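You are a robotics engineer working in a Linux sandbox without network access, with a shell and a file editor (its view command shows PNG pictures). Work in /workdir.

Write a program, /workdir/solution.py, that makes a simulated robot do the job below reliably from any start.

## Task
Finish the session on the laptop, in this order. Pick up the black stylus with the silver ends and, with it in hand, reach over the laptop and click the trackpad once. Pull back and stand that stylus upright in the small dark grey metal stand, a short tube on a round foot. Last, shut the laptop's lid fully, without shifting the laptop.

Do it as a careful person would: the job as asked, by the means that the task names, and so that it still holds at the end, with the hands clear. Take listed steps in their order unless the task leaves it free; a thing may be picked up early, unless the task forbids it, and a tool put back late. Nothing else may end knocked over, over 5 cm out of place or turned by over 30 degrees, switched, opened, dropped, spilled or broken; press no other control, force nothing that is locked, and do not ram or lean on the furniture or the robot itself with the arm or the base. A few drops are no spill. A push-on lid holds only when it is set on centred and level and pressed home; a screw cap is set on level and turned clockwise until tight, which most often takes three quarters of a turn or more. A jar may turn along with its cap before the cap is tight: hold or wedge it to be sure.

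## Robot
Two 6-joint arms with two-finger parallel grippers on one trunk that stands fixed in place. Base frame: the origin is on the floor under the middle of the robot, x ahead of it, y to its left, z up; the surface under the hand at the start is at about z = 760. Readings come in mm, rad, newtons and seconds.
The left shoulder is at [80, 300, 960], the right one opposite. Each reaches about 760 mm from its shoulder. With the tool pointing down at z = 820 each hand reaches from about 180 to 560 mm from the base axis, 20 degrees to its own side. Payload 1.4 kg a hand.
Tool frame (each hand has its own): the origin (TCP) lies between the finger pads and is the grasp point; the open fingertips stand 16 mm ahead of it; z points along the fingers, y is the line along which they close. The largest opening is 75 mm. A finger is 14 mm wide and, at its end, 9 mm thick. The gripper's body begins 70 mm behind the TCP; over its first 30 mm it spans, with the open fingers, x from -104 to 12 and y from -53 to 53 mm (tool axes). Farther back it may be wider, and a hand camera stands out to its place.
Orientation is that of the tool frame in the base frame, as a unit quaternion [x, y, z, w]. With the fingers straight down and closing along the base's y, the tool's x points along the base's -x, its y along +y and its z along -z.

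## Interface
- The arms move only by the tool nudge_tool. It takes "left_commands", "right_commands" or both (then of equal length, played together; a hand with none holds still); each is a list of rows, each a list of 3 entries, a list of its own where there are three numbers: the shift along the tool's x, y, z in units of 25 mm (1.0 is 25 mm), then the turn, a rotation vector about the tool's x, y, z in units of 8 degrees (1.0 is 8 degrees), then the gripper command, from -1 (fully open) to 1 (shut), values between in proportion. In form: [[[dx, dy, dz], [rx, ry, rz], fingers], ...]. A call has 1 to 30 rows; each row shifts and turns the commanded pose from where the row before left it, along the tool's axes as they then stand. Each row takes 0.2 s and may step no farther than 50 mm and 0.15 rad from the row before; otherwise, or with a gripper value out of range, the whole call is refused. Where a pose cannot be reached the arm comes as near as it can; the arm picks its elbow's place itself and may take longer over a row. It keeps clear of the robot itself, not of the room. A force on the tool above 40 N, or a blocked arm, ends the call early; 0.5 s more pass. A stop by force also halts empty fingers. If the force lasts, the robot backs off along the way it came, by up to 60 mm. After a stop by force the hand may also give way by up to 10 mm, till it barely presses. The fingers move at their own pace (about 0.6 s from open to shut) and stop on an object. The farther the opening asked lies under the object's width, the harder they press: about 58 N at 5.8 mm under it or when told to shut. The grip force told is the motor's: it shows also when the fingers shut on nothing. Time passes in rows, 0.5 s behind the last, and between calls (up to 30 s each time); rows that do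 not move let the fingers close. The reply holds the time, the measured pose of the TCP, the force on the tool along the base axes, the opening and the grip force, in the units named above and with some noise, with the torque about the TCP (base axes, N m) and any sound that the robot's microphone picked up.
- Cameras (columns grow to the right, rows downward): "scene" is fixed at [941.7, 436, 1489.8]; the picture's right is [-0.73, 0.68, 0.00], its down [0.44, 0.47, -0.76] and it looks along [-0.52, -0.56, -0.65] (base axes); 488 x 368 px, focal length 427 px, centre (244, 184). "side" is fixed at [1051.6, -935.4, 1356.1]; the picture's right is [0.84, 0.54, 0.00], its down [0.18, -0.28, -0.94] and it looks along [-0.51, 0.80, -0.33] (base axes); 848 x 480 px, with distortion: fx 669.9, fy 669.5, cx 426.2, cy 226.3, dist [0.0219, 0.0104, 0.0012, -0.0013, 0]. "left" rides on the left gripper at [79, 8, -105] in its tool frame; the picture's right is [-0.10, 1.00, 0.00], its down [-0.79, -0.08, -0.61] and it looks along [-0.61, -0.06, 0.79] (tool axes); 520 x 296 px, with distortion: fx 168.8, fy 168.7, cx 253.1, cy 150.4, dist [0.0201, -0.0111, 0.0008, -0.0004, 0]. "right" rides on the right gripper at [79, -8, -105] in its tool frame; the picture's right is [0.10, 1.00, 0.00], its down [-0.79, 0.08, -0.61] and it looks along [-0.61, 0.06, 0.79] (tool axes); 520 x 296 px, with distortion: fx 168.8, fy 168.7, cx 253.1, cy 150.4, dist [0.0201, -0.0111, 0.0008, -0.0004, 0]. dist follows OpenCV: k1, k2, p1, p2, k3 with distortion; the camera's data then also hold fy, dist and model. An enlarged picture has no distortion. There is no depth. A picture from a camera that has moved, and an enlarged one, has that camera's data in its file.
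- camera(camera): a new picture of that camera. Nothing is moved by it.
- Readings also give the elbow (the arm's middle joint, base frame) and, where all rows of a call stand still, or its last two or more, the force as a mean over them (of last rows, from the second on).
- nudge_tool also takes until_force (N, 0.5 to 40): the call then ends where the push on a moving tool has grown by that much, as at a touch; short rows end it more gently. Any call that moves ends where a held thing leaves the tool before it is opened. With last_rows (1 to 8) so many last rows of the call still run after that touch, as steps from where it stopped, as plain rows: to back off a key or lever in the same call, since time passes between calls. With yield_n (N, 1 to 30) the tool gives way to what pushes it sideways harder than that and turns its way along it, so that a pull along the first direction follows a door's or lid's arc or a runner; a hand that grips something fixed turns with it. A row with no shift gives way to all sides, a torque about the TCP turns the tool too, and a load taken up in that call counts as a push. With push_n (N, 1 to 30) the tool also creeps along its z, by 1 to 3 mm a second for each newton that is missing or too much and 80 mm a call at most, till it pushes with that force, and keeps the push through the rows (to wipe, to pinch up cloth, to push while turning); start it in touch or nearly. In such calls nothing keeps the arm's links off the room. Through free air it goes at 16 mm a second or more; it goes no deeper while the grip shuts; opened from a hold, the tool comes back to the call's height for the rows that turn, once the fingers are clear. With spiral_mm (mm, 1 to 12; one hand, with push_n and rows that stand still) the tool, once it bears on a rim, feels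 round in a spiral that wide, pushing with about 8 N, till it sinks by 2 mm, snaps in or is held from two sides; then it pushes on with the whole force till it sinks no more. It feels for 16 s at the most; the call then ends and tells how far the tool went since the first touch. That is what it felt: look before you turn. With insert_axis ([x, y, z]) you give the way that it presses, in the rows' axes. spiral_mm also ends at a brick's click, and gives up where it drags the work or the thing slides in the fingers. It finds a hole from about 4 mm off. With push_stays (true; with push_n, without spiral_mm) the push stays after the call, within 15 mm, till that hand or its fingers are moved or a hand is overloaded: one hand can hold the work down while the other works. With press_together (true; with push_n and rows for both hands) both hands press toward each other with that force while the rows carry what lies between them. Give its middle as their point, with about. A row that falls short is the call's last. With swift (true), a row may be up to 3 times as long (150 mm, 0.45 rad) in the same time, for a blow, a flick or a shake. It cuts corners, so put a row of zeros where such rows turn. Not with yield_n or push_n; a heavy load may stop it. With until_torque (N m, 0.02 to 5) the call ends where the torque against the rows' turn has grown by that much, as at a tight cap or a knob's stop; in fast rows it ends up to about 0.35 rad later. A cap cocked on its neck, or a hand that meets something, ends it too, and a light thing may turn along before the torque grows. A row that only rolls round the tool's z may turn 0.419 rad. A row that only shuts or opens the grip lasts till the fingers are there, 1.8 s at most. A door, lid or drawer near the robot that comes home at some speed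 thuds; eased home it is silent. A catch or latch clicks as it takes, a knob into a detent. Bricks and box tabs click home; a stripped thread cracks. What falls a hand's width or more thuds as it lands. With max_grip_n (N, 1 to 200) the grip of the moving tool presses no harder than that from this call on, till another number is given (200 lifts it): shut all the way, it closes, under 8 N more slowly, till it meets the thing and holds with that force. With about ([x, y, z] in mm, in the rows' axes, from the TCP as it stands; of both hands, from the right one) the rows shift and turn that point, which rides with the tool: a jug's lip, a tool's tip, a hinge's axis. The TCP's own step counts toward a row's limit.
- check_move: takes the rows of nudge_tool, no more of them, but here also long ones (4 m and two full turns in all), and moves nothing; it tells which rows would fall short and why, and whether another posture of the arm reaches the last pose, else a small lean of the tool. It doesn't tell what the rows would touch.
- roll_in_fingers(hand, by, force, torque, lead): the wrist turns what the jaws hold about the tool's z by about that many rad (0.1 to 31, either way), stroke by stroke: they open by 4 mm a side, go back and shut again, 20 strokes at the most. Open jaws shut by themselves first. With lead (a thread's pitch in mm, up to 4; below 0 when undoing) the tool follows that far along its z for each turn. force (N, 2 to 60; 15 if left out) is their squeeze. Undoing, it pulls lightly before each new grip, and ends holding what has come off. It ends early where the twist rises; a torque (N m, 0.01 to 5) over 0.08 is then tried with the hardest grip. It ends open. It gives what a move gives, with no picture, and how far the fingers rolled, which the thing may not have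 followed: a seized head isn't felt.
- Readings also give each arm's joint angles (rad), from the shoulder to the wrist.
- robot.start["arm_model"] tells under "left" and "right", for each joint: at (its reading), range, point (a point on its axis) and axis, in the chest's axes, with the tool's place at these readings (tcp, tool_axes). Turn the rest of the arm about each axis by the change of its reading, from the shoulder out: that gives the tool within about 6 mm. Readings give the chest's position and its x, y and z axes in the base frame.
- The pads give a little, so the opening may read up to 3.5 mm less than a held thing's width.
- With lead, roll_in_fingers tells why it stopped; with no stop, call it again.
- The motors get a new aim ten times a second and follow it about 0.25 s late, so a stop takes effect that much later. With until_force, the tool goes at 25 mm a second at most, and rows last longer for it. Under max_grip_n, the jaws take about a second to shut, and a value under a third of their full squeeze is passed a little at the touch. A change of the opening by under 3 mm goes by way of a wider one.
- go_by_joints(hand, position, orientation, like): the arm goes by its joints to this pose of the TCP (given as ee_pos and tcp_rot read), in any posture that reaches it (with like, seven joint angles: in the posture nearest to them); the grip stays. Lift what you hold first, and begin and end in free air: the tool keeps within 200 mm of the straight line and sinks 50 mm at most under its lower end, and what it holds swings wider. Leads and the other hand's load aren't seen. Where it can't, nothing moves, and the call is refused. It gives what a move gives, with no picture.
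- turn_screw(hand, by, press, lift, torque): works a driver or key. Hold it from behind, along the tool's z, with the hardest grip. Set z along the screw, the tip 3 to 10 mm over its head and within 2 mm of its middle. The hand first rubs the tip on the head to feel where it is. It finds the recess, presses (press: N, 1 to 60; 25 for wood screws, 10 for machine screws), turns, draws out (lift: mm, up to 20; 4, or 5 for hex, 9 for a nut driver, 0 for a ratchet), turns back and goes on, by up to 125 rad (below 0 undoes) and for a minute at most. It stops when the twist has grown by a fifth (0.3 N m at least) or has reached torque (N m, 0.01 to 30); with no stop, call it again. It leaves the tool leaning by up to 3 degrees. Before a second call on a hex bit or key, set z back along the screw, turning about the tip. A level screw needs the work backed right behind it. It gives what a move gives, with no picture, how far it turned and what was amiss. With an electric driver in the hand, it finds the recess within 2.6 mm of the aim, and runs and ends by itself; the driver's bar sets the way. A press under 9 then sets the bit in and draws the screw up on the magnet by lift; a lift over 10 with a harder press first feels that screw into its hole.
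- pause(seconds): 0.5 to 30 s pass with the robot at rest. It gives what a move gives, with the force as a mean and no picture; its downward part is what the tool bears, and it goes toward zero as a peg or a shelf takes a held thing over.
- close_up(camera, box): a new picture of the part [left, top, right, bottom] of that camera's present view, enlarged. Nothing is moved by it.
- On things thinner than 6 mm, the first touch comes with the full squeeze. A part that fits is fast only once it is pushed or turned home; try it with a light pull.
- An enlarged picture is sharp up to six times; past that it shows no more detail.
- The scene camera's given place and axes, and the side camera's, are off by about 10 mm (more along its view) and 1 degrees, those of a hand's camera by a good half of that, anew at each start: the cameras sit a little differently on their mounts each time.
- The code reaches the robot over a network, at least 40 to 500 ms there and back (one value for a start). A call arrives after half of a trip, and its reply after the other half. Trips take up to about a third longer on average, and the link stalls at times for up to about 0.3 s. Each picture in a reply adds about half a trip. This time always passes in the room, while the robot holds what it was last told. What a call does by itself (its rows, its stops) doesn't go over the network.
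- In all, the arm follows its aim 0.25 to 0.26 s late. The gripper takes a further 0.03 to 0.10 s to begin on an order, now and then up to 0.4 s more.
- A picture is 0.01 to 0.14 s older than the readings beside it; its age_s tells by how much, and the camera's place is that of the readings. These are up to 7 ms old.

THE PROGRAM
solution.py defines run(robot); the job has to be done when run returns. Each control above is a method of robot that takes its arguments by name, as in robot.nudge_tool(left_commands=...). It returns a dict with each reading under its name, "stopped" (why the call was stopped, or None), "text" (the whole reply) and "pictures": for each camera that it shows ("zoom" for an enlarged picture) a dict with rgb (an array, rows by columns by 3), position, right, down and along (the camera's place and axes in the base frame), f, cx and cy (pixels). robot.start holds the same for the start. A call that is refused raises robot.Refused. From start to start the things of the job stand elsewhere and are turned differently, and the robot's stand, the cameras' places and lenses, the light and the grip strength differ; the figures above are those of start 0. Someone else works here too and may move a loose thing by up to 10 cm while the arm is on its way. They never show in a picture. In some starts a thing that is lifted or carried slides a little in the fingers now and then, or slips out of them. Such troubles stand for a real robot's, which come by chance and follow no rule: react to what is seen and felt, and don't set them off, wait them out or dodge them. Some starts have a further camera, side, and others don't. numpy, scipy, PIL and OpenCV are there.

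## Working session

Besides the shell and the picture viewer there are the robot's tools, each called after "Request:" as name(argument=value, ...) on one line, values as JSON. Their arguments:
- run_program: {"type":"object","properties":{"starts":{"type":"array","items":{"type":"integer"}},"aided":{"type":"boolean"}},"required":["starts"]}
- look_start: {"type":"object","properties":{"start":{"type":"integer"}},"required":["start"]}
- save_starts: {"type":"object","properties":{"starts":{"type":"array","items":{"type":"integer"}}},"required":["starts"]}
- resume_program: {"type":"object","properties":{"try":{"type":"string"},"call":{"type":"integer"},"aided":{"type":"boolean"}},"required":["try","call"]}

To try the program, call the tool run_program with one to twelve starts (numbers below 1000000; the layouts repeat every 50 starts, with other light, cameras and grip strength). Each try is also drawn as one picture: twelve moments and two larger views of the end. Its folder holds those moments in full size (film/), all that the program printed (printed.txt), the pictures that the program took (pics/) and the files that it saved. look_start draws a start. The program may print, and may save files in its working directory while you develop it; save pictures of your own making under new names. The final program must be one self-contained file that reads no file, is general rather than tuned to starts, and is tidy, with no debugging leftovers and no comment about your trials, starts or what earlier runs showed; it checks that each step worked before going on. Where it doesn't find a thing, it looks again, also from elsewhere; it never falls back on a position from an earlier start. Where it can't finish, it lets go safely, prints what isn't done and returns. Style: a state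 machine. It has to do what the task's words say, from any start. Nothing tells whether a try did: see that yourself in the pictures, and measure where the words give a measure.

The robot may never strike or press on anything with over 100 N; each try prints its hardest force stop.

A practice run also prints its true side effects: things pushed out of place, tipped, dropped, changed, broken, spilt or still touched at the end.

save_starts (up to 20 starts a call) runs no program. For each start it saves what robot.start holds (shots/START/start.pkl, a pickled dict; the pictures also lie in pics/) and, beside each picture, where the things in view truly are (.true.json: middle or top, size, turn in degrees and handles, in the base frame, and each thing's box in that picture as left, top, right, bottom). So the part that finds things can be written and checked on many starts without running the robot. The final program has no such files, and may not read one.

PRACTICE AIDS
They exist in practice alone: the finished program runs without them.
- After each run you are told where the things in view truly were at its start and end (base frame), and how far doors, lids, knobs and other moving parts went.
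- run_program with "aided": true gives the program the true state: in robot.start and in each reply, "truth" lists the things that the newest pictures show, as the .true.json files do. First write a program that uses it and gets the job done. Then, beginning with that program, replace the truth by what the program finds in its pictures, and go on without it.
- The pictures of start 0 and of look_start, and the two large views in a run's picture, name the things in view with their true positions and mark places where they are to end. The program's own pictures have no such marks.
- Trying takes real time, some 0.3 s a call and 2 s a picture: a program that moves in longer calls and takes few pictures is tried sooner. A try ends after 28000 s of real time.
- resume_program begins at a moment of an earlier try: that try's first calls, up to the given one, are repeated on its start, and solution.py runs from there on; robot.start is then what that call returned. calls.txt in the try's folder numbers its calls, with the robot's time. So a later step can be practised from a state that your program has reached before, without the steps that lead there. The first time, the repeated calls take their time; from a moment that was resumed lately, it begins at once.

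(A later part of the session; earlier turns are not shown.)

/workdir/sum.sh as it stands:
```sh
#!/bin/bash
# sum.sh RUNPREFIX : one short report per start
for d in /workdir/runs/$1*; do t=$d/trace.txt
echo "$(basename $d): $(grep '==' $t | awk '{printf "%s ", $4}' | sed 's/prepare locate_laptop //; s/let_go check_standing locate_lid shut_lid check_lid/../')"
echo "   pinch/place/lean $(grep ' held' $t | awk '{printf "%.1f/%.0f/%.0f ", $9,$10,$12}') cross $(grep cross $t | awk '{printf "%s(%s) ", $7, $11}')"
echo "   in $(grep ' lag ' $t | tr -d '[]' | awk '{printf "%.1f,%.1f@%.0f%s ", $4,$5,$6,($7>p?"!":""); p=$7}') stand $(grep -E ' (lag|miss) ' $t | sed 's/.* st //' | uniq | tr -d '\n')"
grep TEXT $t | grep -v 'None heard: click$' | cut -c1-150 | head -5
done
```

Request:
run_program(starts=[121,122,123,124,125,126,129,131,132,133,134,135], aided=true)

```text
start 121: the program ran to its end; ended at 218 s after 137 calls; force stops 0; side effects: none; picture: runs/030_start121/film.png
truly, at the start (base frame, mm): stylus middle [483.0, 159.0, 765.0], turned 14.0 degrees; trackpad middle [435.0, -50.0, 768.0], slid to -0.0 (shut 0.0, open 1.0); stylus stand top [543.0, 309.0, 768.0], turned 77.0 degrees; laptop lid middle [627.0, -50.0, 880.0], turned to 95.7 degrees (shut 0.0, open 105.0); stylus stand middle [543.0, 309.0, 785.0], turned 77.0 degrees; right shift key middle [516.0, -167.0, 771.0], slid to -0.0 (shut 0.0, open 1.0); left arrow key middle [492.0, -140.0, 771.0], slid to -0.0 (shut 0.0, open 1.0); enter key middle [535.0, -171.0, 772.0], slid to -0.0 (shut 0.0, open 1.0); memory card middle [562.0, -208.0, 769.0], turned 0.0 degrees; backslash key middle [554.0, -179.0, 772.0], slid to -0.0 (shut 0.0, open 1.0); slash key middle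 [516.0, -136.0, 771.0], slid to -0.0 (shut 0.0, open 1.0); right ctrl key middle [497.0, -121.0, 771.0], slid to -0.0 (shut 0.0, open 1.0); quote key middle [535.0, -145.0, 772.0], slid to -0.0 (shut 0.0, open 1.0); right bracket key middle [554.0, -160.0, 772.0], slid to -0.0 (shut 0.0, open 1.0); backspace key middle [574.0, -174.0, 773.0], slid to -0.0 (shut 0.0, open 1.0); full stop key middle [516.0, -117.0, 771.0], slid to -0.0 (shut 0.0, open 1.0)
truly, at the end (base frame, mm): stylus middle [541.0, 309.0, 829.0], turned -159.0 degrees; trackpad middle [435.0, -50.0, 768.0], slid to -0.0 (shut 0.0, open 1.0); stylus stand top [543.0, 309.0, 768.0], turned 77.0 degrees; laptop lid middle [498.0, -50.0, 774.0], turned to -0.0 degrees (shut 0.0, open 105.0); stylus stand middle [543.0, 309.0, 785.0], turned 77.0 degrees; down arrow key middle [492.0, -160.0, 771.0], slid to -0.0 (shut 0.0, open 1.0); right shift key middle [516.0, -167.0, 771.0], slid to -0.0 (shut 0.0, open 1.0); left arrow key middle [492.0, -140.0, 771.0], slid to -0.0 (shut 0.0, open 1.0); enter key middle [535.0, -171.0, 772.0], slid to -0.0 (shut 0.0, open 1.0); memory card middle [561.0, -208.0, 769.0], turned 0.0 degrees; right ctrl key middle [497.0, -121.0, 771.0], slid to -0.0 (shut 0.0, open 1.0); backslash key middle [554.0, -179.0, 772.0], slid to -0.0 (shut 0.0, open 1.0); slash key middle [516.0, -136.0, 771.0], slid to -0.0 (shut 0.0, open 1.0); quote key middle [535.0, -145.0, 772.0], slid to -0.0 (shut 0.0, open 1.0); right bracket key middle [554.0, -160.0, 772.0], slid to -0.0 (shut 0.0, open 1.0); menu key middle [497.0, -102.0, 771.0], slid to -0.0 (shut 0.0, open 1.0)
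truly, parts that move: trackpad slides from 0 (shut) to 1 (open) mm: -0 at the start, -0 to 0.6 on the way, -0 at the end; laptop lid turns from 0 (shut) to 105 (open) degrees: 95.7 at the start, -0 to 95.7 on the way, -0 at the end; right shift key slides from 0 (shut) to 1 (open) mm: -0 at the start, -0 to -0 on the way, -0 at the end; left arrow key slides from 0 (shut) to 1 (open) mm: -0 at the start, -0 to -0 on the way, -0 at the end; enter key slides from 0 (shut) to 1 (open) mm: -0 at the start, -0 to -0 on the way, -0 at the end; backslash key slides from 0 (shut) to 1 (open) mm: -0 at the start, -0 to -0 on the way, -0 at the end; slash key slides from 0 (shut) to 1 (open) mm: -0 at the start, -0 to -0 on the way, -0 at the end; right ctrl key slides from 0 (shut) to 1 (open) mm: -0 at the start, -0 to -0 on the way, -0 at the end
Done.

start 122: the program ran to its end; ended at 204 s after 129 calls; force stops 0; side effects: none; picture: runs/030_start122/film.png
truly, at the start (base frame, mm): stylus middle [411.0, 108.0, 765.0], turned 4.0 degrees; trackpad middle [435.0, -150.0, 768.0], slid to -0.0 (shut 0.0, open 1.0); stylus stand top [505.0, 167.0, 768.0], turned 57.0 degrees; laptop lid middle [627.0, -150.0, 880.0], turned to 95.7 degrees (shut 0.0, open 105.0); right arrow key middle [492.0, -279.0, 771.0], slid to -0.0 (shut 0.0, open 1.0); down arrow key middle [492.0, -260.0, 771.0], slid to -0.0 (shut 0.0, open 1.0); up arrow key middle [501.0, -260.0, 771.0], slid to -0.0 (shut 0.0, open 1.0); left arrow key middle [492.0, -240.0, 771.0], slid to -0.0 (shut 0.0, open 1.0); right shift key middle [516.0, -267.0, 771.0], slid to -0.0 (shut 0.0, open 1.0); right ctrl key middle [497.0, -221.0, 771.0], slid to -0.0 (shut 0.0, open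 1.0); slash key middle [516.0, -236.0, 771.0], slid to -0.0 (shut 0.0, open 1.0); enter key middle [535.0, -271.0, 772.0], slid to -0.0 (shut 0.0, open 1.0); menu key middle [497.0, -202.0, 771.0], slid to -0.0 (shut 0.0, open 1.0); full stop key middle [516.0, -217.0, 771.0], slid to -0.0 (shut 0.0, open 1.0); quote key middle [535.0, -245.0, 772.0], slid to -0.0 (shut 0.0, open 1.0); right alt key middle [497.0, -183.0, 771.0], slid to -0.0 (shut 0.0, open 1.0)
truly, at the end (base frame, mm): stylus middle [501.0, 168.0, 829.0], turned -163.0 degrees; trackpad middle [435.0, -150.0, 768.0], slid to -0.0 (shut 0.0, open 1.0); stylus stand top [505.0, 167.0, 768.0], turned 57.0 degrees; laptop lid middle [498.0, -150.0, 774.0], turned to -0.0 degrees (shut 0.0, open 105.0); down arrow key middle [492.0, -260.0, 771.0], slid to -0.0 (shut 0.0, open 1.0); left arrow key middle [492.0, -240.0, 771.0], slid to -0.0 (shut 0.0, open 1.0); right shift key middle [516.0, -267.0, 771.0], slid to -0.0 (shut 0.0, open 1.0); right ctrl key middle [497.0, -221.0, 771.0], slid to -0.0 (shut 0.0, open 1.0); slash key middle [516.0, -236.0, 771.0], slid to -0.0 (shut 0.0, open 1.0); enter key middle [535.0, -271.0, 772.0], slid to -0.0 (shut 0.0, open 1.0); menu key middle [497.0, -202.0, 771.0], slid to -0.0 (shut 0.0, open 1.0); full stop key middle [516.0, -217.0, 771.0], slid to -0.0 (shut 0.0, open 1.0); quote key middle [535.0, -245.0, 772.0], slid to -0.0 (shut 0.0, open 1.0); right alt key middle [497.0, -183.0, 771.0], slid to -0.0 (shut 0.0, open 1.0); backslash key middle [554.0, -279.0, 772.0], slid to -0.0 (shut 0.0, open 1.0); semicolon key middle [535.0, -226.0, 772.0], slid to -0.0 (shut 0.0, open 1.0)
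truly, parts that move: trackpad slides from 0 (shut) to 1 (open) mm: -0 at the start, -0 to 0.6 on the way, -0 at the end; laptop lid turns from 0 (shut) to 105 (open) degrees: 95.7 at the start, -0 to 95.7 on the way, -0 at the end; right arrow key slides from 0 (shut) to 1 (open) mm: -0 at the start, -0 to -0 on the way, -0 at the end; down arrow key slides from 0 (shut) to 1 (open) mm: -0 at the start, -0 to -0 on the way, -0 at the end; up arrow key slides from 0 (shut) to 1 (open) mm: -0 at the start, -0 to -0 on the way, -0 at the end; left arrow key slides from 0 (shut) to 1 (open) mm: -0 at the start, -0 to -0 on the way, -0 at the end; right shift key slides from 0 (shut) to 1 (open) mm: -0 at the start, -0 to -0 on the way, -0 at the end; right ctrl key slides from 0 (shut) to 1 (open) mm: -0 at the start, -0 to -0 on the way, -0 at the end
Done.

start 123: the program ran to its end; ended at 167 s after 110 calls; force stops 0; side effects: none; picture: runs/030_start123/film.png
truly, at the start (base frame, mm): stylus middle [537.0, 113.0, 765.0], turned -119.0 degrees; trackpad middle [435.0, -150.0, 768.0], slid to -0.0 (shut 0.0, open 1.0); stylus stand top [663.0, 78.0, 768.0], turned 148.0 degrees; laptop lid middle [627.0, -150.0, 880.0], turned to 95.7 degrees (shut 0.0, open 105.0); right arrow key middle [492.0, -279.0, 771.0], slid to -0.0 (shut 0.0, open 1.0); down arrow key middle [492.0, -260.0, 771.0], slid to -0.0 (shut 0.0, open 1.0); up arrow key middle [501.0, -260.0, 771.0], slid to -0.0 (shut 0.0, open 1.0); left arrow key middle [492.0, -240.0, 771.0], slid to -0.0 (shut 0.0, open 1.0); right shift key middle [516.0, -267.0, 771.0], slid to -0.0 (shut 0.0, open 1.0); right ctrl key middle [497.0, -221.0, 771.0], slid to -0.0 (shut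 0.0, open 1.0); slash key middle [516.0, -236.0, 771.0], slid to -0.0 (shut 0.0, open 1.0); menu key middle [497.0, -202.0, 771.0], slid to -0.0 (shut 0.0, open 1.0); enter key middle [535.0, -271.0, 772.0], slid to -0.0 (shut 0.0, open 1.0); full stop key middle [516.0, -217.0, 771.0], slid to -0.0 (shut 0.0, open 1.0); quote key middle [535.0, -245.0, 772.0], slid to -0.0 (shut 0.0, open 1.0); right alt key middle [497.0, -183.0, 771.0], slid to -0.0 (shut 0.0, open 1.0)
truly, at the end (base frame, mm): stylus middle [665.0, 77.0, 829.0], turned -43.0 degrees; trackpad middle [435.0, -150.0, 768.0], slid to -0.0 (shut 0.0, open 1.0); stylus stand top [662.0, 78.0, 768.0], turned 148.0 degrees; laptop lid middle [498.0, -150.0, 774.0], turned to -0.0 degrees (shut 0.0, open 105.0); down arrow key middle [492.0, -260.0, 771.0], slid to -0.0 (shut 0.0, open 1.0); left arrow key middle [492.0, -240.0, 771.0], slid to -0.0 (shut 0.0, open 1.0); right shift key middle [516.0, -267.0, 771.0], slid to -0.0 (shut 0.0, open 1.0); right ctrl key middle [497.0, -221.0, 771.0], slid to -0.0 (shut 0.0, open 1.0); slash key middle [516.0, -236.0, 771.0], slid to -0.0 (shut 0.0, open 1.0); menu key middle [497.0, -202.0, 771.0], slid to -0.0 (shut 0.0, open 1.0); enter key middle [535.0, -271.0, 772.0], slid to -0.0 (shut 0.0, open 1.0); full stop key middle [516.0, -217.0, 771.0], slid to -0.0 (shut 0.0, open 1.0); right alt key middle [497.0, -183.0, 771.0], slid to -0.0 (shut 0.0, open 1.0); quote key middle [535.0, -245.0, 772.0], slid to -0.0 (shut 0.0, open 1.0); comma key middle [516.0, -198.0, 771.0], slid to -0.0 (shut 0.0, open 1.0); backslash key middle [554.0, -279.0, 772.0], slid to -0.0 (shut 0.0, open 1.0)
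truly, parts that move: trackpad slides from 0 (shut) to 1 (open) mm: -0 at the start, -0 to 0.6 on the way, -0 at the end; laptop lid turns from 0 (shut) to 105 (open) degrees: 95.7 at the start, -0 to 95.7 on the way, -0 at the end; right arrow key slides from 0 (shut) to 1 (open) mm: -0 at the start, -0 to -0 on the way, -0 at the end; down arrow key slides from 0 (shut) to 1 (open) mm: -0 at the start, -0 to -0 on the way, -0 at the end; up arrow key slides from 0 (shut) to 1 (open) mm: -0 at the start, -0 to -0 on the way, -0 at the end; left arrow key slides from 0 (shut) to 1 (open) mm: -0 at the start, -0 to -0 on the way, -0 at the end; right shift key slides from 0 (shut) to 1 (open) mm: -0 at the start, -0 to -0 on the way, -0 at the end; right ctrl key slides from 0 (shut) to 1 (open) mm: -0 at the start, -0 to -0 on the way, -0 at the end
Done.

start 124: the program ran to its end; ended at 218 s after 128 calls; force stops 0; side effects: none; picture: runs/030_start124/film.png
truly, at the start (base frame, mm): stylus middle [550.0, 220.0, 765.0], turned -166.0 degrees; trackpad middle [435.0, -100.0, 768.0], slid to -0.0 (shut 0.0, open 1.0); stylus stand top [716.0, 213.0, 768.0], turned 103.0 degrees; laptop lid middle [627.0, -100.0, 880.0], turned to 95.7 degrees (shut 0.0, open 105.0); right arrow key middle [492.0, -229.0, 771.0], slid to -0.0 (shut 0.0, open 1.0); down arrow key middle [492.0, -210.0, 771.0], slid to -0.0 (shut 0.0, open 1.0); right shift key middle [516.0, -217.0, 771.0], slid to -0.0 (shut 0.0, open 1.0); enter key middle [535.0, -221.0, 772.0], slid to -0.0 (shut 0.0, open 1.0); right ctrl key middle [497.0, -171.0, 771.0], slid to -0.0 (shut 0.0, open 1.0); slash key middle [516.0, -186.0, 771.0], slid to -0.0 (shut 0.0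, open 1.0); memory card middle [562.0, -258.0, 769.0], turned 0.0 degrees; backslash key middle [554.0, -229.0, 772.0], slid to -0.0 (shut 0.0, open 1.0); quote key middle [535.0, -195.0, 772.0], slid to -0.0 (shut 0.0, open 1.0); full stop key middle [516.0, -167.0, 771.0], slid to -0.0 (shut 0.0, open 1.0); menu key middle [497.0, -152.0, 771.0], slid to -0.0 (shut 0.0, open 1.0); right bracket key middle [554.0, -210.0, 772.0], slid to -0.0 (shut 0.0, open 1.0)
truly, at the end (base frame, mm): stylus middle [715.0, 218.0, 829.0], turned 111.0 degrees; trackpad middle [435.0, -100.0, 768.0], slid to -0.0 (shut 0.0, open 1.0); stylus stand top [716.0, 213.0, 768.0], turned 103.0 degrees; laptop lid middle [498.0, -100.0, 774.0], turned to -0.0 degrees (shut 0.0, open 105.0); left arrow key middle [492.0, -190.0, 771.0], slid to -0.0 (shut 0.0, open 1.0); right shift key middle [516.0, -217.0, 771.0], slid to -0.0 (shut 0.0, open 1.0); enter key middle [535.0, -221.0, 772.0], slid to -0.0 (shut 0.0, open 1.0); right ctrl key middle [497.0, -171.0, 771.0], slid to -0.0 (shut 0.0, open 1.0); slash key middle [516.0, -186.0, 771.0], slid to -0.0 (shut 0.0, open 1.0); memory card middle [561.0, -258.0, 769.0], turned 0.0 degrees; quote key middle [535.0, -195.0, 772.0], slid to -0.0 (shut 0.0, open 1.0); menu key middle [497.0, -152.0, 771.0], slid to -0.0 (shut 0.0, open 1.0); full stop key middle [516.0, -167.0, 771.0], slid to -0.0 (shut 0.0, open 1.0); right bracket key middle [554.0, -210.0, 772.0], slid to -0.0 (shut 0.0, open 1.0); semicolon key middle [535.0, -176.0, 772.0], slid to -0.0 (shut 0.0, open 1.0); right alt key middle [497.0, -133.0, 771.0], slid to -0.0 (shut 0.0, open 1.0)
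truly, parts that move: trackpad slides from 0 (shut) to 1 (open) mm: -0 at the start, -0 to 0.6 on the way, -0 at the end; laptop lid turns from 0 (shut) to 105 (open) degrees: 95.7 at the start, -0 to 95.7 on the way, -0 at the end; right arrow key slides from 0 (shut) to 1 (open) mm: -0 at the start, -0 to -0 on the way, -0 at the end; down arrow key slides from 0 (shut) to 1 (open) mm: -0 at the start, -0 to -0 on the way, -0 at the end; right shift key slides from 0 (shut) to 1 (open) mm: -0 at the start, -0 to -0 on the way, -0 at the end; enter key slides from 0 (shut) to 1 (open) mm: -0 at the start, -0 to -0 on the way, -0 at the end; right ctrl key slides from 0 (shut) to 1 (open) mm: -0 at the start, -0 to -0 on the way, -0 at the end; slash key slides from 0 (shut) to 1 (open) mm: -0 at the start, -0 to -0 on the way, -0 at the end
Done.

start 125: the program ran to its end; ended at 246 s after 133 calls; force stops 0; side effects: none; picture: runs/030_start125/film.png
truly, at the start (base frame, mm): stylus middle [369.0, 355.0, 765.0], turned 159.0 degrees; trackpad middle [435.0, -50.0, 768.0], slid to -0.0 (shut 0.0, open 1.0); stylus stand top [635.0, 255.0, 768.0], turned -145.0 degrees; laptop lid middle [627.0, -50.0, 880.0], turned to 95.7 degrees (shut 0.0, open 105.0); right arrow key middle [492.0, -179.0, 771.0], slid to -0.0 (shut 0.0, open 1.0); down arrow key middle [492.0, -160.0, 771.0], slid to -0.0 (shut 0.0, open 1.0); right shift key middle [516.0, -167.0, 771.0], slid to -0.0 (shut 0.0, open 1.0); left arrow key middle [492.0, -140.0, 771.0], slid to -0.0 (shut 0.0, open 1.0); enter key middle [535.0, -171.0, 772.0], slid to -0.0 (shut 0.0, open 1.0); memory card middle [562.0, -208.0, 769.0], turned 0.0 degrees; backslash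 key middle [554.0, -179.0, 772.0], slid to -0.0 (shut 0.0, open 1.0); slash key middle [516.0, -136.0, 771.0], slid to -0.0 (shut 0.0, open 1.0); right ctrl key middle [497.0, -121.0, 771.0], slid to -0.0 (shut 0.0, open 1.0); quote key middle [535.0, -145.0, 772.0], slid to -0.0 (shut 0.0, open 1.0); right bracket key middle [554.0, -160.0, 772.0], slid to -0.0 (shut 0.0, open 1.0); backspace key middle [574.0, -174.0, 773.0], slid to -0.0 (shut 0.0, open 1.0)
truly, at the end (base frame, mm): stylus middle [635.0, 254.0, 829.0], turned -38.0 degrees; trackpad middle [435.0, -50.0, 768.0], slid to -0.0 (shut 0.0, open 1.0); stylus stand top [633.0, 254.0, 768.0], turned -146.0 degrees; laptop lid middle [498.0, -50.0, 774.0], turned to -0.0 degrees (shut 0.0, open 105.0); down arrow key middle [492.0, -160.0, 771.0], slid to -0.0 (shut 0.0, open 1.0); right shift key middle [516.0, -167.0, 771.0], slid to -0.0 (shut 0.0, open 1.0); left arrow key middle [492.0, -140.0, 771.0], slid to -0.0 (shut 0.0, open 1.0); enter key middle [535.0, -171.0, 772.0], slid to -0.0 (shut 0.0, open 1.0); right ctrl key middle [497.0, -121.0, 771.0], slid to -0.0 (shut 0.0, open 1.0); memory card middle [561.0, -208.0, 769.0], turned 0.0 degrees; slash key middle [516.0, -136.0, 771.0], slid to -0.0 (shut 0.0, open 1.0); backslash key middle [554.0, -179.0, 772.0], slid to -0.0 (shut 0.0, open 1.0); quote key middle [535.0, -145.0, 772.0], slid to -0.0 (shut 0.0, open 1.0); menu key middle [497.0, -102.0, 771.0], slid to -0.0 (shut 0.0, open 1.0); right bracket key middle [554.0, -160.0, 772.0], slid to -0.0 (shut 0.0, open 1.0); full stop key middle [516.0, -117.0, 771.0], slid to -0.0 (shut 0.0, open 1.0)
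truly, parts that move: trackpad slides from 0 (shut) to 1 (open) mm: -0 at the start, -0 to 0.6 on the way, -0 at the end; laptop lid turns from 0 (shut) to 105 (open) degrees: 95.7 at the start, -0 to 95.7 on the way, -0 at the end; right arrow key slides from 0 (shut) to 1 (open) mm: -0 at the start, -0 to -0 on the way, -0 at the end; down arrow key slides from 0 (shut) to 1 (open) mm: -0 at the start, -0 to -0 on the way, -0 at the end; right shift key slides from 0 (shut) to 1 (open) mm: -0 at the start, -0 to -0 on the way, -0 at the end; left arrow key slides from 0 (shut) to 1 (open) mm: -0 at the start, -0 to -0 on the way, -0 at the end; enter key slides from 0 (shut) to 1 (open) mm: -0 at the start, -0 to -0 on the way, -0 at the end; backslash key slides from 0 (shut) to 1 (open) mm: -0 at the start, -0 to -0 on the way, -0 at the end
Done.

start 126: the program ran to its end; ended at 195 s after 101 calls; force stops 0; side effects: none; picture: runs/030_start126/film.png
truly, at the start (base frame, mm): stylus middle [394.0, 224.0, 765.0], turned -122.0 degrees; trackpad middle [385.0, -150.0, 768.0], slid to -0.0 (shut 0.0, open 1.0); stylus stand top [508.0, 211.0, 768.0], turned 158.0 degrees; laptop lid middle [577.0, -150.0, 880.0], turned to 95.7 degrees (shut 0.0, open 105.0); right arrow key middle [442.0, -279.0, 771.0], slid to -0.0 (shut 0.0, open 1.0); down arrow key middle [442.0, -260.0, 771.0], slid to -0.0 (shut 0.0, open 1.0); up arrow key middle [451.0, -260.0, 771.0], slid to -0.0 (shut 0.0, open 1.0); left arrow key middle [442.0, -240.0, 771.0], slid to -0.0 (shut 0.0, open 1.0); right shift key middle [466.0, -267.0, 771.0], slid to -0.0 (shut 0.0, open 1.0); enter key middle [485.0, -271.0, 772.0], slid to -0.0 (shut 0.0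, open 1.0); right ctrl key middle [447.0, -221.0, 771.0], slid to -0.0 (shut 0.0, open 1.0); slash key middle [466.0, -236.0, 771.0], slid to -0.0 (shut 0.0, open 1.0); quote key middle [485.0, -245.0, 772.0], slid to -0.0 (shut 0.0, open 1.0); full stop key middle [466.0, -217.0, 771.0], slid to -0.0 (shut 0.0, open 1.0); backslash key middle [504.0, -279.0, 772.0], slid to -0.0 (shut 0.0, open 1.0); menu key middle [447.0, -202.0, 771.0], slid to -0.0 (shut 0.0, open 1.0)
truly, at the end (base frame, mm): stylus middle [504.0, 215.0, 829.0], turned 145.0 degrees; trackpad middle [385.0, -150.0, 768.0], slid to -0.0 (shut 0.0, open 1.0); stylus stand top [508.0, 211.0, 768.0], turned 158.0 degrees; laptop lid middle [448.0, -150.0, 774.0], turned to -0.0 degrees (shut 0.0, open 105.0); left arrow key middle [442.0, -240.0, 771.0], slid to -0.0 (shut 0.0, open 1.0); right shift key middle [466.0, -267.0, 771.0], slid to -0.0 (shut 0.0, open 1.0); right ctrl key middle [447.0, -221.0, 771.0], slid to -0.0 (shut 0.0, open 1.0); enter key middle [485.0, -271.0, 772.0], slid to -0.0 (shut 0.0, open 1.0); slash key middle [466.0, -236.0, 771.0], slid to -0.0 (shut 0.0, open 1.0); menu key middle [447.0, -202.0, 771.0], slid to -0.0 (shut 0.0, open 1.0); quote key middle [485.0, -245.0, 772.0], slid to -0.0 (shut 0.0, open 1.0); full stop key middle [466.0, -217.0, 771.0], slid to -0.0 (shut 0.0, open 1.0); backslash key middle [504.0, -279.0, 772.0], slid to -0.0 (shut 0.0, open 1.0); memory card middle [511.0, -308.0, 769.0], turned 0.0 degrees; semicolon key middle [485.0, -226.0, 772.0], slid to -0.0 (shut 0.0, open 1.0); right bracket key middle [504.0, -260.0, 772.0], slid to -0.0 (shut 0.0, open 1.0)
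truly, parts that move: trackpad slides from 0 (shut) to 1 (open) mm: -0 at the start, -0 to 0.6 on the way, -0 at the end; laptop lid turns from 0 (shut) to 105 (open) degrees: 95.7 at the start, -0 to 95.7 on the way, -0 at the end; right arrow key slides from 0 (shut) to 1 (open) mm: -0 at the start, -0 to -0 on the way, -0 at the end; down arrow key slides from 0 (shut) to 1 (open) mm: -0 at the start, -0 to -0 on the way, -0 at the end; up arrow key slides from 0 (shut) to 1 (open) mm: -0 at the start, -0 to -0 on the way, -0 at the end; left arrow key slides from 0 (shut) to 1 (open) mm: -0 at the start, -0 to -0 on the way, -0 at the end; right shift key slides from 0 (shut) to 1 (open) mm: -0 at the start, -0 to -0 on the way, -0 at the end; enter key slides from 0 (shut) to 1 (open) mm: -0 at the start, -0 to -0 on the way, -0 at the end
Done.

start 129: the program ran to its end; ended at 208 s after 132 calls; force stops 0; side effects: none; picture: runs/030_start129/film.png
truly, at the start (base frame, mm): stylus middle [462.0, 287.0, 765.0], turned -148.0 degrees; trackpad middle [435.0, -100.0, 768.0], slid to -0.0 (shut 0.0, open 1.0); stylus stand top [671.0, 217.0, 768.0], turned -67.0 degrees; laptop lid middle [627.0, -100.0, 880.0], turned to 95.7 degrees (shut 0.0, open 105.0); right arrow key middle [492.0, -229.0, 771.0], slid to -0.0 (shut 0.0, open 1.0); down arrow key middle [492.0, -210.0, 771.0], slid to -0.0 (shut 0.0, open 1.0); up arrow key middle [501.0, -210.0, 771.0], slid to -0.0 (shut 0.0, open 1.0); right shift key middle [516.0, -217.0, 771.0], slid to -0.0 (shut 0.0, open 1.0); left arrow key middle [492.0, -190.0, 771.0], slid to -0.0 (shut 0.0, open 1.0); enter key middle [535.0, -221.0, 772.0], slid to -0.0 (shut 0.0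, open 1.0); right ctrl key middle [497.0, -171.0, 771.0], slid to -0.0 (shut 0.0, open 1.0); slash key middle [516.0, -186.0, 771.0], slid to -0.0 (shut 0.0, open 1.0); memory card middle [562.0, -258.0, 769.0], turned 0.0 degrees; backslash key middle [554.0, -229.0, 772.0], slid to -0.0 (shut 0.0, open 1.0); quote key middle [535.0, -195.0, 772.0], slid to -0.0 (shut 0.0, open 1.0); menu key middle [497.0, -152.0, 771.0], slid to -0.0 (shut 0.0, open 1.0)
truly, at the end (base frame, mm): stylus middle [673.0, 218.0, 829.0], turned -11.0 degrees; trackpad middle [435.0, -100.0, 768.0], slid to -0.0 (shut 0.0, open 1.0); stylus stand top [670.0, 217.0, 768.0], turned -67.0 degrees; laptop lid middle [498.0, -100.0, 774.0], turned to -0.0 degrees (shut 0.0, open 105.0); left arrow key middle [492.0, -190.0, 771.0], slid to -0.0 (shut 0.0, open 1.0); right shift key middle [516.0, -217.0, 771.0], slid to -0.0 (shut 0.0, open 1.0); right ctrl key middle [497.0, -171.0, 771.0], slid to -0.0 (shut 0.0, open 1.0); enter key middle [535.0, -221.0, 772.0], slid to -0.0 (shut 0.0, open 1.0); slash key middle [516.0, -186.0, 771.0], slid to -0.0 (shut 0.0, open 1.0); menu key middle [497.0, -152.0, 771.0], slid to -0.0 (shut 0.0, open 1.0); quote key middle [535.0, -195.0, 772.0], slid to -0.0 (shut 0.0, open 1.0); memory card middle [561.0, -258.0, 769.0], turned 0.0 degrees; full stop key middle [516.0, -167.0, 771.0], slid to -0.0 (shut 0.0, open 1.0); right bracket key middle [554.0, -210.0, 772.0], slid to -0.0 (shut 0.0, open 1.0); semicolon key middle [535.0, -176.0, 772.0], slid to -0.0 (shut 0.0, open 1.0); right alt key middle [497.0, -133.0, 771.0], slid to -0.0 (shut 0.0, open 1.0)
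truly, parts that move: trackpad slides from 0 (shut) to 1 (open) mm: -0 at the start, -0 to 0.6 on the way, -0 at the end; laptop lid turns from 0 (shut) to 105 (open) degrees: 95.7 at the start, -0 to 95.7 on the way, -0 at the end; right arrow key slides from 0 (shut) to 1 (open) mm: -0 at the start, -0 to -0 on the way, -0 at the end; down arrow key slides from 0 (shut) to 1 (open) mm: -0 at the start, -0 to -0 on the way, -0 at the end; up arrow key slides from 0 (shut) to 1 (open) mm: -0 at the start, -0 to -0 on the way, -0 at the end; right shift key slides from 0 (shut) to 1 (open) mm: -0 at the start, -0 to -0 on the way, -0 at the end; left arrow key slides from 0 (shut) to 1 (open) mm: -0 at the start, -0 to -0 on the way, -0 at the end; enter key slides from 0 (shut) to 1 (open) mm: -0 at the start, -0 to -0 on the way, -0 at the end
Done.

start 131: the program ran to its end; ended at 235 s after 137 calls; force stops 0; side effects: none; picture: runs/030_start131/film.png
truly, at the start (base frame, mm): stylus middle [497.0, 331.0, 765.0], turned -5.0 degrees; trackpad middle [435.0, -50.0, 768.0], slid to -0.0 (shut 0.0, open 1.0); stylus stand top [665.0, 126.0, 768.0], turned 32.0 degrees; laptop lid middle [627.0, -50.0, 880.0], turned to 95.7 degrees (shut 0.0, open 105.0); right shift key middle [516.0, -167.0, 771.0], slid to -0.0 (shut 0.0, open 1.0); enter key middle [535.0, -171.0, 772.0], slid to -0.0 (shut 0.0, open 1.0); memory card middle [562.0, -208.0, 769.0], turned 0.0 degrees; slash key middle [516.0, -136.0, 771.0], slid to -0.0 (shut 0.0, open 1.0); right ctrl key middle [497.0, -121.0, 771.0], slid to -0.0 (shut 0.0, open 1.0); quote key middle [535.0, -145.0, 772.0], slid to -0.0 (shut 0.0, open 1.0); backspace key middle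 [574.0, -174.0, 773.0], slid to -0.0 (shut 0.0, open 1.0); full stop key middle [516.0, -117.0, 771.0], slid to -0.0 (shut 0.0, open 1.0); semicolon key middle [535.0, -126.0, 772.0], slid to -0.0 (shut 0.0, open 1.0); menu key middle [497.0, -102.0, 771.0], slid to -0.0 (shut 0.0, open 1.0); comma key middle [516.0, -98.0, 771.0], slid to -0.0 (shut 0.0, open 1.0); letter l key middle [535.0, -107.0, 772.0], slid to -0.0 (shut 0.0, open 1.0)
truly, at the end (base frame, mm): stylus middle [667.0, 129.0, 829.0], turned 71.0 degrees; trackpad middle [435.0, -50.0, 768.0], slid to -0.0 (shut 0.0, open 1.0); stylus stand top [664.0, 126.0, 768.0], turned 31.0 degrees; laptop lid middle [498.0, -50.0, 774.0], turned to -0.0 degrees (shut 0.0, open 105.0); right arrow key middle [492.0, -179.0, 771.0], slid to -0.0 (shut 0.0, open 1.0); down arrow key middle [492.0, -160.0, 771.0], slid to -0.0 (shut 0.0, open 1.0); up arrow key middle [501.0, -160.0, 771.0], slid to -0.0 (shut 0.0, open 1.0); right shift key middle [516.0, -167.0, 771.0], slid to -0.0 (shut 0.0, open 1.0); left arrow key middle [492.0, -140.0, 771.0], slid to -0.0 (shut 0.0, open 1.0); enter key middle [535.0, -171.0, 772.0], slid to -0.0 (shut 0.0, open 1.0); memory card middle [561.0, -208.0, 769.0], turned 0.0 degrees; backslash key middle [554.0, -179.0, 772.0], slid to -0.0 (shut 0.0, open 1.0); right ctrl key middle [497.0, -121.0, 771.0], slid to -0.0 (shut 0.0, open 1.0); slash key middle [516.0, -136.0, 771.0], slid to -0.0 (shut 0.0, open 1.0); quote key middle [535.0, -145.0, 772.0], slid to -0.0 (shut 0.0, open 1.0); right bracket key middle [554.0, -160.0, 772.0], slid to -0.0 (shut 0.0, open 1.0)
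truly, parts that move: trackpad slides from 0 (shut) to 1 (open) mm: -0 at the start, -0 to 0.6 on the way, -0 at the end; laptop lid turns from 0 (shut) to 105 (open) degrees: 95.7 at the start, -0 to 95.7 on the way, -0 at the end; right shift key slides from 0 (shut) to 1 (open) mm: -0 at the start, -0 to -0 on the way, -0 at the end; enter key slides from 0 (shut) to 1 (open) mm: -0 at the start, -0 to -0 on the way, -0 at the end; slash key slides from 0 (shut) to 1 (open) mm: -0 at the start, -0 to -0 on the way, -0 at the end; right ctrl key slides from 0 (shut) to 1 (open) mm: -0 at the start, -0 to -0 on the way, -0 at the end; quote key slides from 0 (shut) to 1 (open) mm: -0 at the start, -0 to -0 on the way, -0 at the end; backspace key slides from 0 (shut) to 1 (open) mm: -0 at the start, -0 to -0 on the way, -0 at the end
Done.

start 132: the program ran to its end; ended at 174 s after 103 calls; force stops 0; side effects: none; picture: runs/030_start132/film.png
truly, at the start (base frame, mm): stylus middle [418.0, 204.0, 765.0], turned 56.0 degrees; trackpad middle [385.0, -50.0, 768.0], slid to -0.0 (shut 0.0, open 1.0); stylus stand top [543.0, 321.0, 768.0], turned -129.0 degrees; laptop lid middle [577.0, -50.0, 880.0], turned to 95.7 degrees (shut 0.0, open 105.0); right arrow key middle [442.0, -179.0, 771.0], slid to -0.0 (shut 0.0, open 1.0); stylus stand middle [543.0, 321.0, 785.0], turned -129.0 degrees; down arrow key middle [442.0, -160.0, 771.0], slid to -0.0 (shut 0.0, open 1.0); right shift key middle [466.0, -167.0, 771.0], slid to -0.0 (shut 0.0, open 1.0); up arrow key middle [451.0, -160.0, 771.0], slid to -0.0 (shut 0.0, open 1.0); memory card middle [512.0, -208.0, 769.0], turned 0.0 degrees; enter key middle [485.0, -171.0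, 772.0], slid to -0.0 (shut 0.0, open 1.0); backslash key middle [504.0, -179.0, 772.0], slid to -0.0 (shut 0.0, open 1.0); left arrow key middle [442.0, -140.0, 771.0], slid to -0.0 (shut 0.0, open 1.0); right bracket key middle [504.0, -160.0, 772.0], slid to -0.0 (shut 0.0, open 1.0); slash key middle [466.0, -136.0, 771.0], slid to -0.0 (shut 0.0, open 1.0); quote key middle [485.0, -145.0, 772.0], slid to -0.0 (shut 0.0, open 1.0)
truly, at the end (base frame, mm): stylus middle [542.0, 321.0, 829.0], turned -157.0 degrees; trackpad middle [385.0, -50.0, 768.0], slid to -0.0 (shut 0.0, open 1.0); stylus stand top [543.0, 321.0, 768.0], turned -129.0 degrees; laptop lid middle [448.0, -50.0, 774.0], turned to -0.0 degrees (shut 0.0, open 105.0); stylus stand middle [543.0, 321.0, 785.0], turned -129.0 degrees; right shift key middle [466.0, -167.0, 771.0], slid to -0.0 (shut 0.0, open 1.0); left arrow key middle [442.0, -140.0, 771.0], slid to -0.0 (shut 0.0, open 1.0); enter key middle [485.0, -171.0, 772.0], slid to -0.0 (shut 0.0, open 1.0); memory card middle [511.0, -208.0, 769.0], turned 0.0 degrees; slash key middle [466.0, -136.0, 771.0], slid to -0.0 (shut 0.0, open 1.0); right ctrl key middle [447.0, -121.0, 771.0], slid to -0.0 (shut 0.0, open 1.0); quote key middle [485.0, -145.0, 772.0], slid to -0.0 (shut 0.0, open 1.0); right bracket key middle [504.0, -160.0, 772.0], slid to -0.0 (shut 0.0, open 1.0); flash drive middle [538.0, -211.0, 769.0], turned 0.0 degrees; backspace key middle [523.0, -174.0, 773.0], slid to -0.0 (shut 0.0, open 1.0); full stop key middle [466.0, -117.0, 771.0], slid to -0.0 (shut 0.0, open 1.0)
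truly, parts that move: trackpad slides from 0 (shut) to 1 (open) mm: -0 at the start, -0 to 0.6 on the way, -0 at the end; laptop lid turns from 0 (shut) to 105 (open) degrees: 95.7 at the start, -0 to 95.7 on the way, -0 at the end; right arrow key slides from 0 (shut) to 1 (open) mm: -0 at the start, -0 to -0 on the way, -0 at the end; down arrow key slides from 0 (shut) to 1 (open) mm: -0 at the start, -0 to -0 on the way, -0 at the end; right shift key slides from 0 (shut) to 1 (open) mm: -0 at the start, -0 to -0 on the way, -0 at the end; up arrow key slides from 0 (shut) to 1 (open) mm: -0 at the start, -0 to -0 on the way, -0 at the end; enter key slides from 0 (shut) to 1 (open) mm: -0 at the start, -0 to -0 on the way, -0 at the end; backslash key slides from 0 (shut) to 1 (open) mm: -0 at the start, -0 to -0 on the way, -0 at the end
Done.

start 133: the program ran to its end; ended at 170 s after 97 calls; force stops 0; side effects: none; picture: runs/030_start133/film.png
truly, at the start (base frame, mm): stylus middle [406.0, 380.0, 765.0], turned 133.0 degrees; trackpad middle [435.0, -50.0, 768.0], slid to -0.0 (shut 0.0, open 1.0); stylus stand top [537.0, 344.0, 768.0], turned 65.0 degrees; laptop lid middle [627.0, -50.0, 880.0], turned to 95.7 degrees (shut 0.0, open 105.0); stylus stand middle [537.0, 344.0, 785.0], turned 65.0 degrees; right shift key middle [516.0, -167.0, 771.0], slid to -0.0 (shut 0.0, open 1.0); left arrow key middle [492.0, -140.0, 771.0], slid to -0.0 (shut 0.0, open 1.0); enter key middle [535.0, -171.0, 772.0], slid to -0.0 (shut 0.0, open 1.0); memory card middle [562.0, -208.0, 769.0], turned 0.0 degrees; backslash key middle [554.0, -179.0, 772.0], slid to -0.0 (shut 0.0, open 1.0); slash key middle [516.0, -136.0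, 771.0], slid to -0.0 (shut 0.0, open 1.0); right ctrl key middle [497.0, -121.0, 771.0], slid to -0.0 (shut 0.0, open 1.0); quote key middle [535.0, -145.0, 772.0], slid to -0.0 (shut 0.0, open 1.0); right bracket key middle [554.0, -160.0, 772.0], slid to -0.0 (shut 0.0, open 1.0); backspace key middle [574.0, -174.0, 773.0], slid to -0.0 (shut 0.0, open 1.0); full stop key middle [516.0, -117.0, 771.0], slid to -0.0 (shut 0.0, open 1.0)
truly, at the end (base frame, mm): stylus middle [538.0, 349.0, 829.0], turned 66.0 degrees; trackpad middle [435.0, -50.0, 768.0], slid to -0.0 (shut 0.0, open 1.0); stylus stand top [537.0, 344.0, 768.0], turned 65.0 degrees; laptop lid middle [498.0, -50.0, 774.0], turned to -0.0 degrees (shut 0.0, open 105.0); stylus stand middle [537.0, 344.0, 785.0], turned 65.0 degrees; right shift key middle [516.0, -167.0, 771.0], slid to -0.0 (shut 0.0, open 1.0); left arrow key middle [492.0, -140.0, 771.0], slid to -0.0 (shut 0.0, open 1.0); enter key middle [535.0, -171.0, 772.0], slid to -0.0 (shut 0.0, open 1.0); memory card middle [561.0, -208.0, 769.0], turned 0.0 degrees; right ctrl key middle [497.0, -121.0, 771.0], slid to -0.0 (shut 0.0, open 1.0); slash key middle [516.0, -136.0, 771.0], slid to -0.0 (shut 0.0, open 1.0); quote key middle [535.0, -145.0, 772.0], slid to -0.0 (shut 0.0, open 1.0); menu key middle [497.0, -102.0, 771.0], slid to -0.0 (shut 0.0, open 1.0); full stop key middle [516.0, -117.0, 771.0], slid to -0.0 (shut 0.0, open 1.0); flash drive middle [588.0, -211.0, 769.0], turned 0.0 degrees; semicolon key middle [535.0, -126.0, 772.0], slid to -0.0 (shut 0.0, open 1.0)
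truly, parts that move: trackpad slides from 0 (shut) to 1 (open) mm: -0 at the start, -0 to 0.6 on the way, -0 at the end; laptop lid turns from 0 (shut) to 105 (open) degrees: 95.7 at the start, -0 to 95.7 on the way, -0 at the end; right shift key slides from 0 (shut) to 1 (open) mm: -0 at the start, -0 to -0 on the way, -0 at the end; left arrow key slides from 0 (shut) to 1 (open) mm: -0 at the start, -0 to -0 on the way, -0 at the end; enter key slides from 0 (shut) to 1 (open) mm: -0 at the start, -0 to -0 on the way, -0 at the end; backslash key slides from 0 (shut) to 1 (open) mm: -0 at the start, -0 to -0 on the way, -0 at the end; slash key slides from 0 (shut) to 1 (open) mm: -0 at the start, -0 to -0 on the way, -0 at the end; right ctrl key slides from 0 (shut) to 1 (open) mm: -0 at the start, -0 to -0 on the way, -0 at the end
Done.

start 134: the program ran to its end; ended at 242 s after 127 calls; force stops 0; side effects: none; picture: runs/030_start134/film.png
truly, at the start (base frame, mm): stylus middle [350.0, 168.0, 765.0], turned 170.0 degrees; trackpad middle [435.0, -100.0, 768.0], slid to -0.0 (shut 0.0, open 1.0); stylus stand top [547.0, 256.0, 768.0], turned -92.0 degrees; laptop lid middle [627.0, -100.0, 880.0], turned to 95.7 degrees (shut 0.0, open 105.0); right shift key middle [516.0, -217.0, 771.0], slid to -0.0 (shut 0.0, open 1.0); stylus stand middle [547.0, 256.0, 785.0], turned -92.0 degrees; enter key middle [535.0, -221.0, 772.0], slid to -0.0 (shut 0.0, open 1.0); right ctrl key middle [497.0, -171.0, 771.0], slid to -0.0 (shut 0.0, open 1.0); slash key middle [516.0, -186.0, 771.0], slid to -0.0 (shut 0.0, open 1.0); memory card middle [562.0, -258.0, 769.0], turned 0.0 degrees; backslash key middle [554.0, -229.0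, 772.0], slid to -0.0 (shut 0.0, open 1.0); quote key middle [535.0, -195.0, 772.0], slid to -0.0 (shut 0.0, open 1.0); menu key middle [497.0, -152.0, 771.0], slid to -0.0 (shut 0.0, open 1.0); full stop key middle [516.0, -167.0, 771.0], slid to -0.0 (shut 0.0, open 1.0); right bracket key middle [554.0, -210.0, 772.0], slid to -0.0 (shut 0.0, open 1.0); semicolon key middle [535.0, -176.0, 772.0], slid to -0.0 (shut 0.0, open 1.0)
truly, at the end (base frame, mm): stylus middle [548.0, 258.0, 829.0], turned 23.0 degrees; trackpad middle [435.0, -100.0, 768.0], slid to -0.0 (shut 0.0, open 1.0); stylus stand top [547.0, 256.0, 768.0], turned -92.0 degrees; laptop lid middle [498.0, -100.0, 774.0], turned to -0.0 degrees (shut 0.0, open 105.0); down arrow key middle [492.0, -210.0, 771.0], slid to -0.0 (shut 0.0, open 1.0); left arrow key middle [492.0, -190.0, 771.0], slid to -0.0 (shut 0.0, open 1.0); right shift key middle [516.0, -217.0, 771.0], slid to -0.0 (shut 0.0, open 1.0); stylus stand middle [547.0, 256.0, 785.0], turned -92.0 degrees; right ctrl key middle [497.0, -171.0, 771.0], slid to -0.0 (shut 0.0, open 1.0); enter key middle [535.0, -221.0, 772.0], slid to -0.0 (shut 0.0, open 1.0); slash key middle [516.0, -186.0, 771.0], slid to -0.0 (shut 0.0, open 1.0); menu key middle [497.0, -152.0, 771.0], slid to -0.0 (shut 0.0, open 1.0); quote key middle [535.0, -195.0, 772.0], slid to -0.0 (shut 0.0, open 1.0); memory card middle [561.0, -258.0, 769.0], turned 0.0 degrees; backslash key middle [554.0, -229.0, 772.0], slid to -0.0 (shut 0.0, open 1.0); full stop key middle [516.0, -167.0, 771.0], slid to -0.0 (shut 0.0, open 1.0)
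truly, parts that move: trackpad slides from 0 (shut) to 1 (open) mm: -0 at the start, -0 to 0.6 on the way, -0 at the end; laptop lid turns from 0 (shut) to 105 (open) degrees: 95.7 at the start, -0 to 95.7 on the way, -0 at the end; right shift key slides from 0 (shut) to 1 (open) mm: -0 at the start, -0 to -0 on the way, -0 at the end; enter key slides from 0 (shut) to 1 (open) mm: -0 at the start, -0 to -0 on the way, -0 at the end; right ctrl key slides from 0 (shut) to 1 (open) mm: -0 at the start, -0 to -0 on the way, -0 at the end; slash key slides from 0 (shut) to 1 (open) mm: -0 at the start, -0 to -0 on the way, -0 at the end; backslash key slides from 0 (shut) to 1 (open) mm: -0 at the start, -0 to -0 on the way, -0 at the end; quote key slides from 0 (shut) to 1 (open) mm: -0 at the start, -0 to -0 on the way, -0 at the end
Done.

start 135: the program ran to its end; ended at 208 s after 128 calls; force stops 0; side effects: none; picture: runs/030_start135/film.png
truly, at the start (base frame, mm): stylus middle [475.0, 254.0, 765.0], turned 141.0 degrees; trackpad middle [485.0, -150.0, 768.0], slid to -0.0 (shut 0.0, open 1.0); stylus stand top [638.0, 239.0, 768.0], turned -37.0 degrees; laptop lid middle [677.0, -150.0, 880.0], turned to 95.7 degrees (shut 0.0, open 105.0); right ctrl key middle [547.0, -221.0, 771.0], slid to -0.0 (shut 0.0, open 1.0); right shift key middle [566.0, -267.0, 771.0], slid to -0.0 (shut 0.0, open 1.0); menu key middle [547.0, -202.0, 771.0], slid to -0.0 (shut 0.0, open 1.0); slash key middle [566.0, -236.0, 771.0], slid to -0.0 (shut 0.0, open 1.0); full stop key middle [566.0, -217.0, 771.0], slid to -0.0 (shut 0.0, open 1.0); right alt key middle [547.0, -183.0, 771.0], slid to -0.0 (shut 0.0, open 1.0); enter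 key middle [585.0, -271.0, 772.0], slid to -0.0 (shut 0.0, open 1.0); quote key middle [585.0, -245.0, 772.0], slid to -0.0 (shut 0.0, open 1.0); comma key middle [566.0, -198.0, 771.0], slid to -0.0 (shut 0.0, open 1.0); semicolon key middle [585.0, -226.0, 772.0], slid to -0.0 (shut 0.0, open 1.0); backslash key middle [604.0, -279.0, 772.0], slid to -0.0 (shut 0.0, open 1.0); letter l key middle [585.0, -207.0, 772.0], slid to -0.0 (shut 0.0, open 1.0)
truly, at the end (base frame, mm): stylus middle [637.0, 244.0, 829.0], turned 106.0 degrees; trackpad middle [485.0, -150.0, 768.0], slid to -0.0 (shut 0.0, open 1.0); stylus stand top [638.0, 239.0, 768.0], turned -37.0 degrees; laptop lid middle [548.0, -150.0, 774.0], turned to -0.0 degrees (shut 0.0, open 105.0); left arrow key middle [542.0, -240.0, 771.0], slid to -0.0 (shut 0.0, open 1.0); right ctrl key middle [547.0, -221.0, 771.0], slid to -0.0 (shut 0.0, open 1.0); right shift key middle [566.0, -267.0, 771.0], slid to -0.0 (shut 0.0, open 1.0); menu key middle [547.0, -202.0, 771.0], slid to -0.0 (shut 0.0, open 1.0); slash key middle [566.0, -236.0, 771.0], slid to -0.0 (shut 0.0, open 1.0); enter key middle [585.0, -271.0, 772.0], slid to -0.0 (shut 0.0, open 1.0); right alt key middle [547.0, -183.0, 771.0], slid to -0.0 (shut 0.0, open 1.0); full stop key middle [566.0, -217.0, 771.0], slid to -0.0 (shut 0.0, open 1.0); quote key middle [585.0, -245.0, 772.0], slid to -0.0 (shut 0.0, open 1.0); comma key middle [566.0, -198.0, 771.0], slid to -0.0 (shut 0.0, open 1.0); semicolon key middle [585.0, -226.0, 772.0], slid to -0.0 (shut 0.0, open 1.0); letter m key middle [566.0, -179.0, 771.0], slid to -0.0 (shut 0.0, open 1.0)
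truly, parts that move: trackpad slides from 0 (shut) to 1 (open) mm: -0 at the start, -0 to 0.6 on the way, -0 at the end; laptop lid turns from 0 (shut) to 105 (open) degrees: 95.7 at the start, -0 to 95.7 on the way, -0 at the end; right ctrl key slides from 0 (shut) to 1 (open) mm: -0 at the start, -0 to -0 on the way, -0 at the end; right shift key slides from 0 (shut) to 1 (open) mm: -0 at the start, -0 to -0 on the way, -0 at the end; menu key slides from 0 (shut) to 1 (open) mm: -0 at the start, -0 to -0 on the way, -0 at the end; slash key slides from 0 (shut) to 1 (open) mm: -0 at the start, -0 to -0 on the way, -0 at the end; full stop key slides from 0 (shut) to 1 (open) mm: -0 at the start, -0 to -0 on the way, -0 at the end; right alt key slides from 0 (shut) to 1 (open) mm: -0 at the start, -0 to -0 on the way, -0 at the end
Done.
```

```bash
cd /workdir; ./sum.sh 030 | grep -v 'pinch' | cut -c1-250
```

```text
030_start121: search pick_up lay_down pick_up click stow .. 
   in 0.2,-0.7@4 0.9,-0.4@-1 -0.6,-0.4@-5 0.1,-0.8@-10 -0.1,-0.7@-14 0.7,-0.1@-18 -0.1,-0.3@-22 -0.0,-0.6@-26 -0.2,0.4@-30 0.1,0.8@-34 0.1,0.7@-39  stand [543.0 309.0]
030_start122: search pick_up lay_down pick_up click stow .. 
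   in 0.4,-1.4@3 0.2,-1.0@-2 -0.5,0.1@-7 -0.1,-0.2@-13 0.2,-0.1@-18 0.4,-0.3@-24 0.1,-0.6@-29 0.6,-0.0@-34 -0.3,-0.2@-39  stand [505.0 167.0]
030_start123: search pick_up click stow .. 
   in -0.5,-0.4@4 -0.2,-0.2@-1 0.2,0.6@-5 -0.1,-1.4@-9 0.8,-1.0@-13 0.3,-0.1@-17 1.1,-2.2@-17! 1.4,-2.2@-17! -1.1,0.0@-22 -1.3,0.3@-25 -1.3,0.5@-30 -1.4,0.6@-37  stand [663.0 78.0][662.0 78.0]
030_start124: search pick_up lay_down pick_up click stow .. 
   in -0.7,-0.5@2 -0.4,-0.2@-4 0.3,-0.8@-10 -0.1,-0.2@-16 -0.5,-0.3@-22 -0.3,1.0@-28 -0.2,-0.2@-34 0.5,-0.8@-41  stand [716.0 213.0]
030_start125: search pick_up lay_down pick_up click stow .. 
   in 0.4,-0.0@2 0.4,-1.0@-3 0.5,-0.6@-9 0.9,-0.3@-13 0.8,-0.2@-16 2.3,-2.0@-17! -2.3,-0.4@-23 -2.2,0.1@-30 -3.0,0.5@-40  stand [635.0 255.0][635.0 254.0][634.0 254.0][633.0 254.0]
030_start126: search pick_up click stow .. 
   in 1.6,-1.0@4 0.2,-0.2@-1 0.3,-0.8@-5 -0.3,-0.3@-9 -0.5,-1.7@-14 0.8,-0.5@-19 -0.1,-0.1@-23 -0.1,-0.4@-28 -0.1,-0.2@-32 0.2,-0.2@-37  stand [508.0 211.0]
030_start129: search pick_up lay_down pick_up click stow .. 
   in -0.8,-0.1@3 -0.6,-0.0@-2 -0.2,-0.2@-6 -0.5,-0.4@-12 1.2,-0.6@-16 0.1,-1.1@-20 0.0,-0.8@-24 -0.4,-1.1@-28 -0.5,0.1@-33 -0.6,0.4@-38  stand [671.0 217.0][670.0 217.0]
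030_start131: search pick_up lay_down pick_up click stow .. 
   in -0.7,-0.9@2 0.1,-1.4@-2 0.8,-0.8@-6 -0.5,-0.2@-10 0.3,-0.6@-14 0.3,0.1@-18 0.3,-0.1@-21 0.4,-0.4@-24 0.3,-0.1@-28 0.0,-0.2@-31 -0.2,-0.5@-34 -0.8,0.3@-38  stand [665.0 126.0][664.0 126.0]
030_start132: search pick_up click stow .. 
   in 0.8,-0.8@3 0.4,-0.5@-2 0.6,-0.1@-6 0.5,-0.5@-11 -0.2,-0.2@-14 -0.1,-0.2@-18 -0.4,0.9@-22 -0.2,-0.7@-25 -0.1,0.0@-29 0.1,-0.1@-34 -0.3,-0.2@-37  stand [543.0 321.0]
030_start133: search pick_up click stow .. 
   in -1.7,-0.5@0 0.7,-0.1@-6 0.8,-0.3@-11 1.5,-0.5@-17 0.4,-0.2@-23 -0.2,-0.0@-28 0.3,-0.5@-33 -0.3,-0.5@-38  stand [537.0 344.0]
030_start134: search pick_up lay_down pick_up click stow .. 
   in 0.2,-0.1@4 -1.3,-1.4@-2 -0.7,-1.3@-7 0.5,-1.1@-12 0.8,-0.9@-18 0.5,-0.3@-22 0.3,0.2@-27 0.6,0.5@-31 0.3,-0.7@-36  stand [547.0 256.0]
030_start135: search pick_up lay_down pick_up click stow .. 
   in 0.5,-0.9@3 0.2,-0.7@-2 -1.0,-1.0@-8 0.4,0.2@-13 -0.2,-0.6@-17 0.5,-0.7@-21 0.5,-0.6@-25 0.1,-0.7@-29 0.0,-0.2@-32 0.3,-0.1@-36  stand [638.0 239.0]
```

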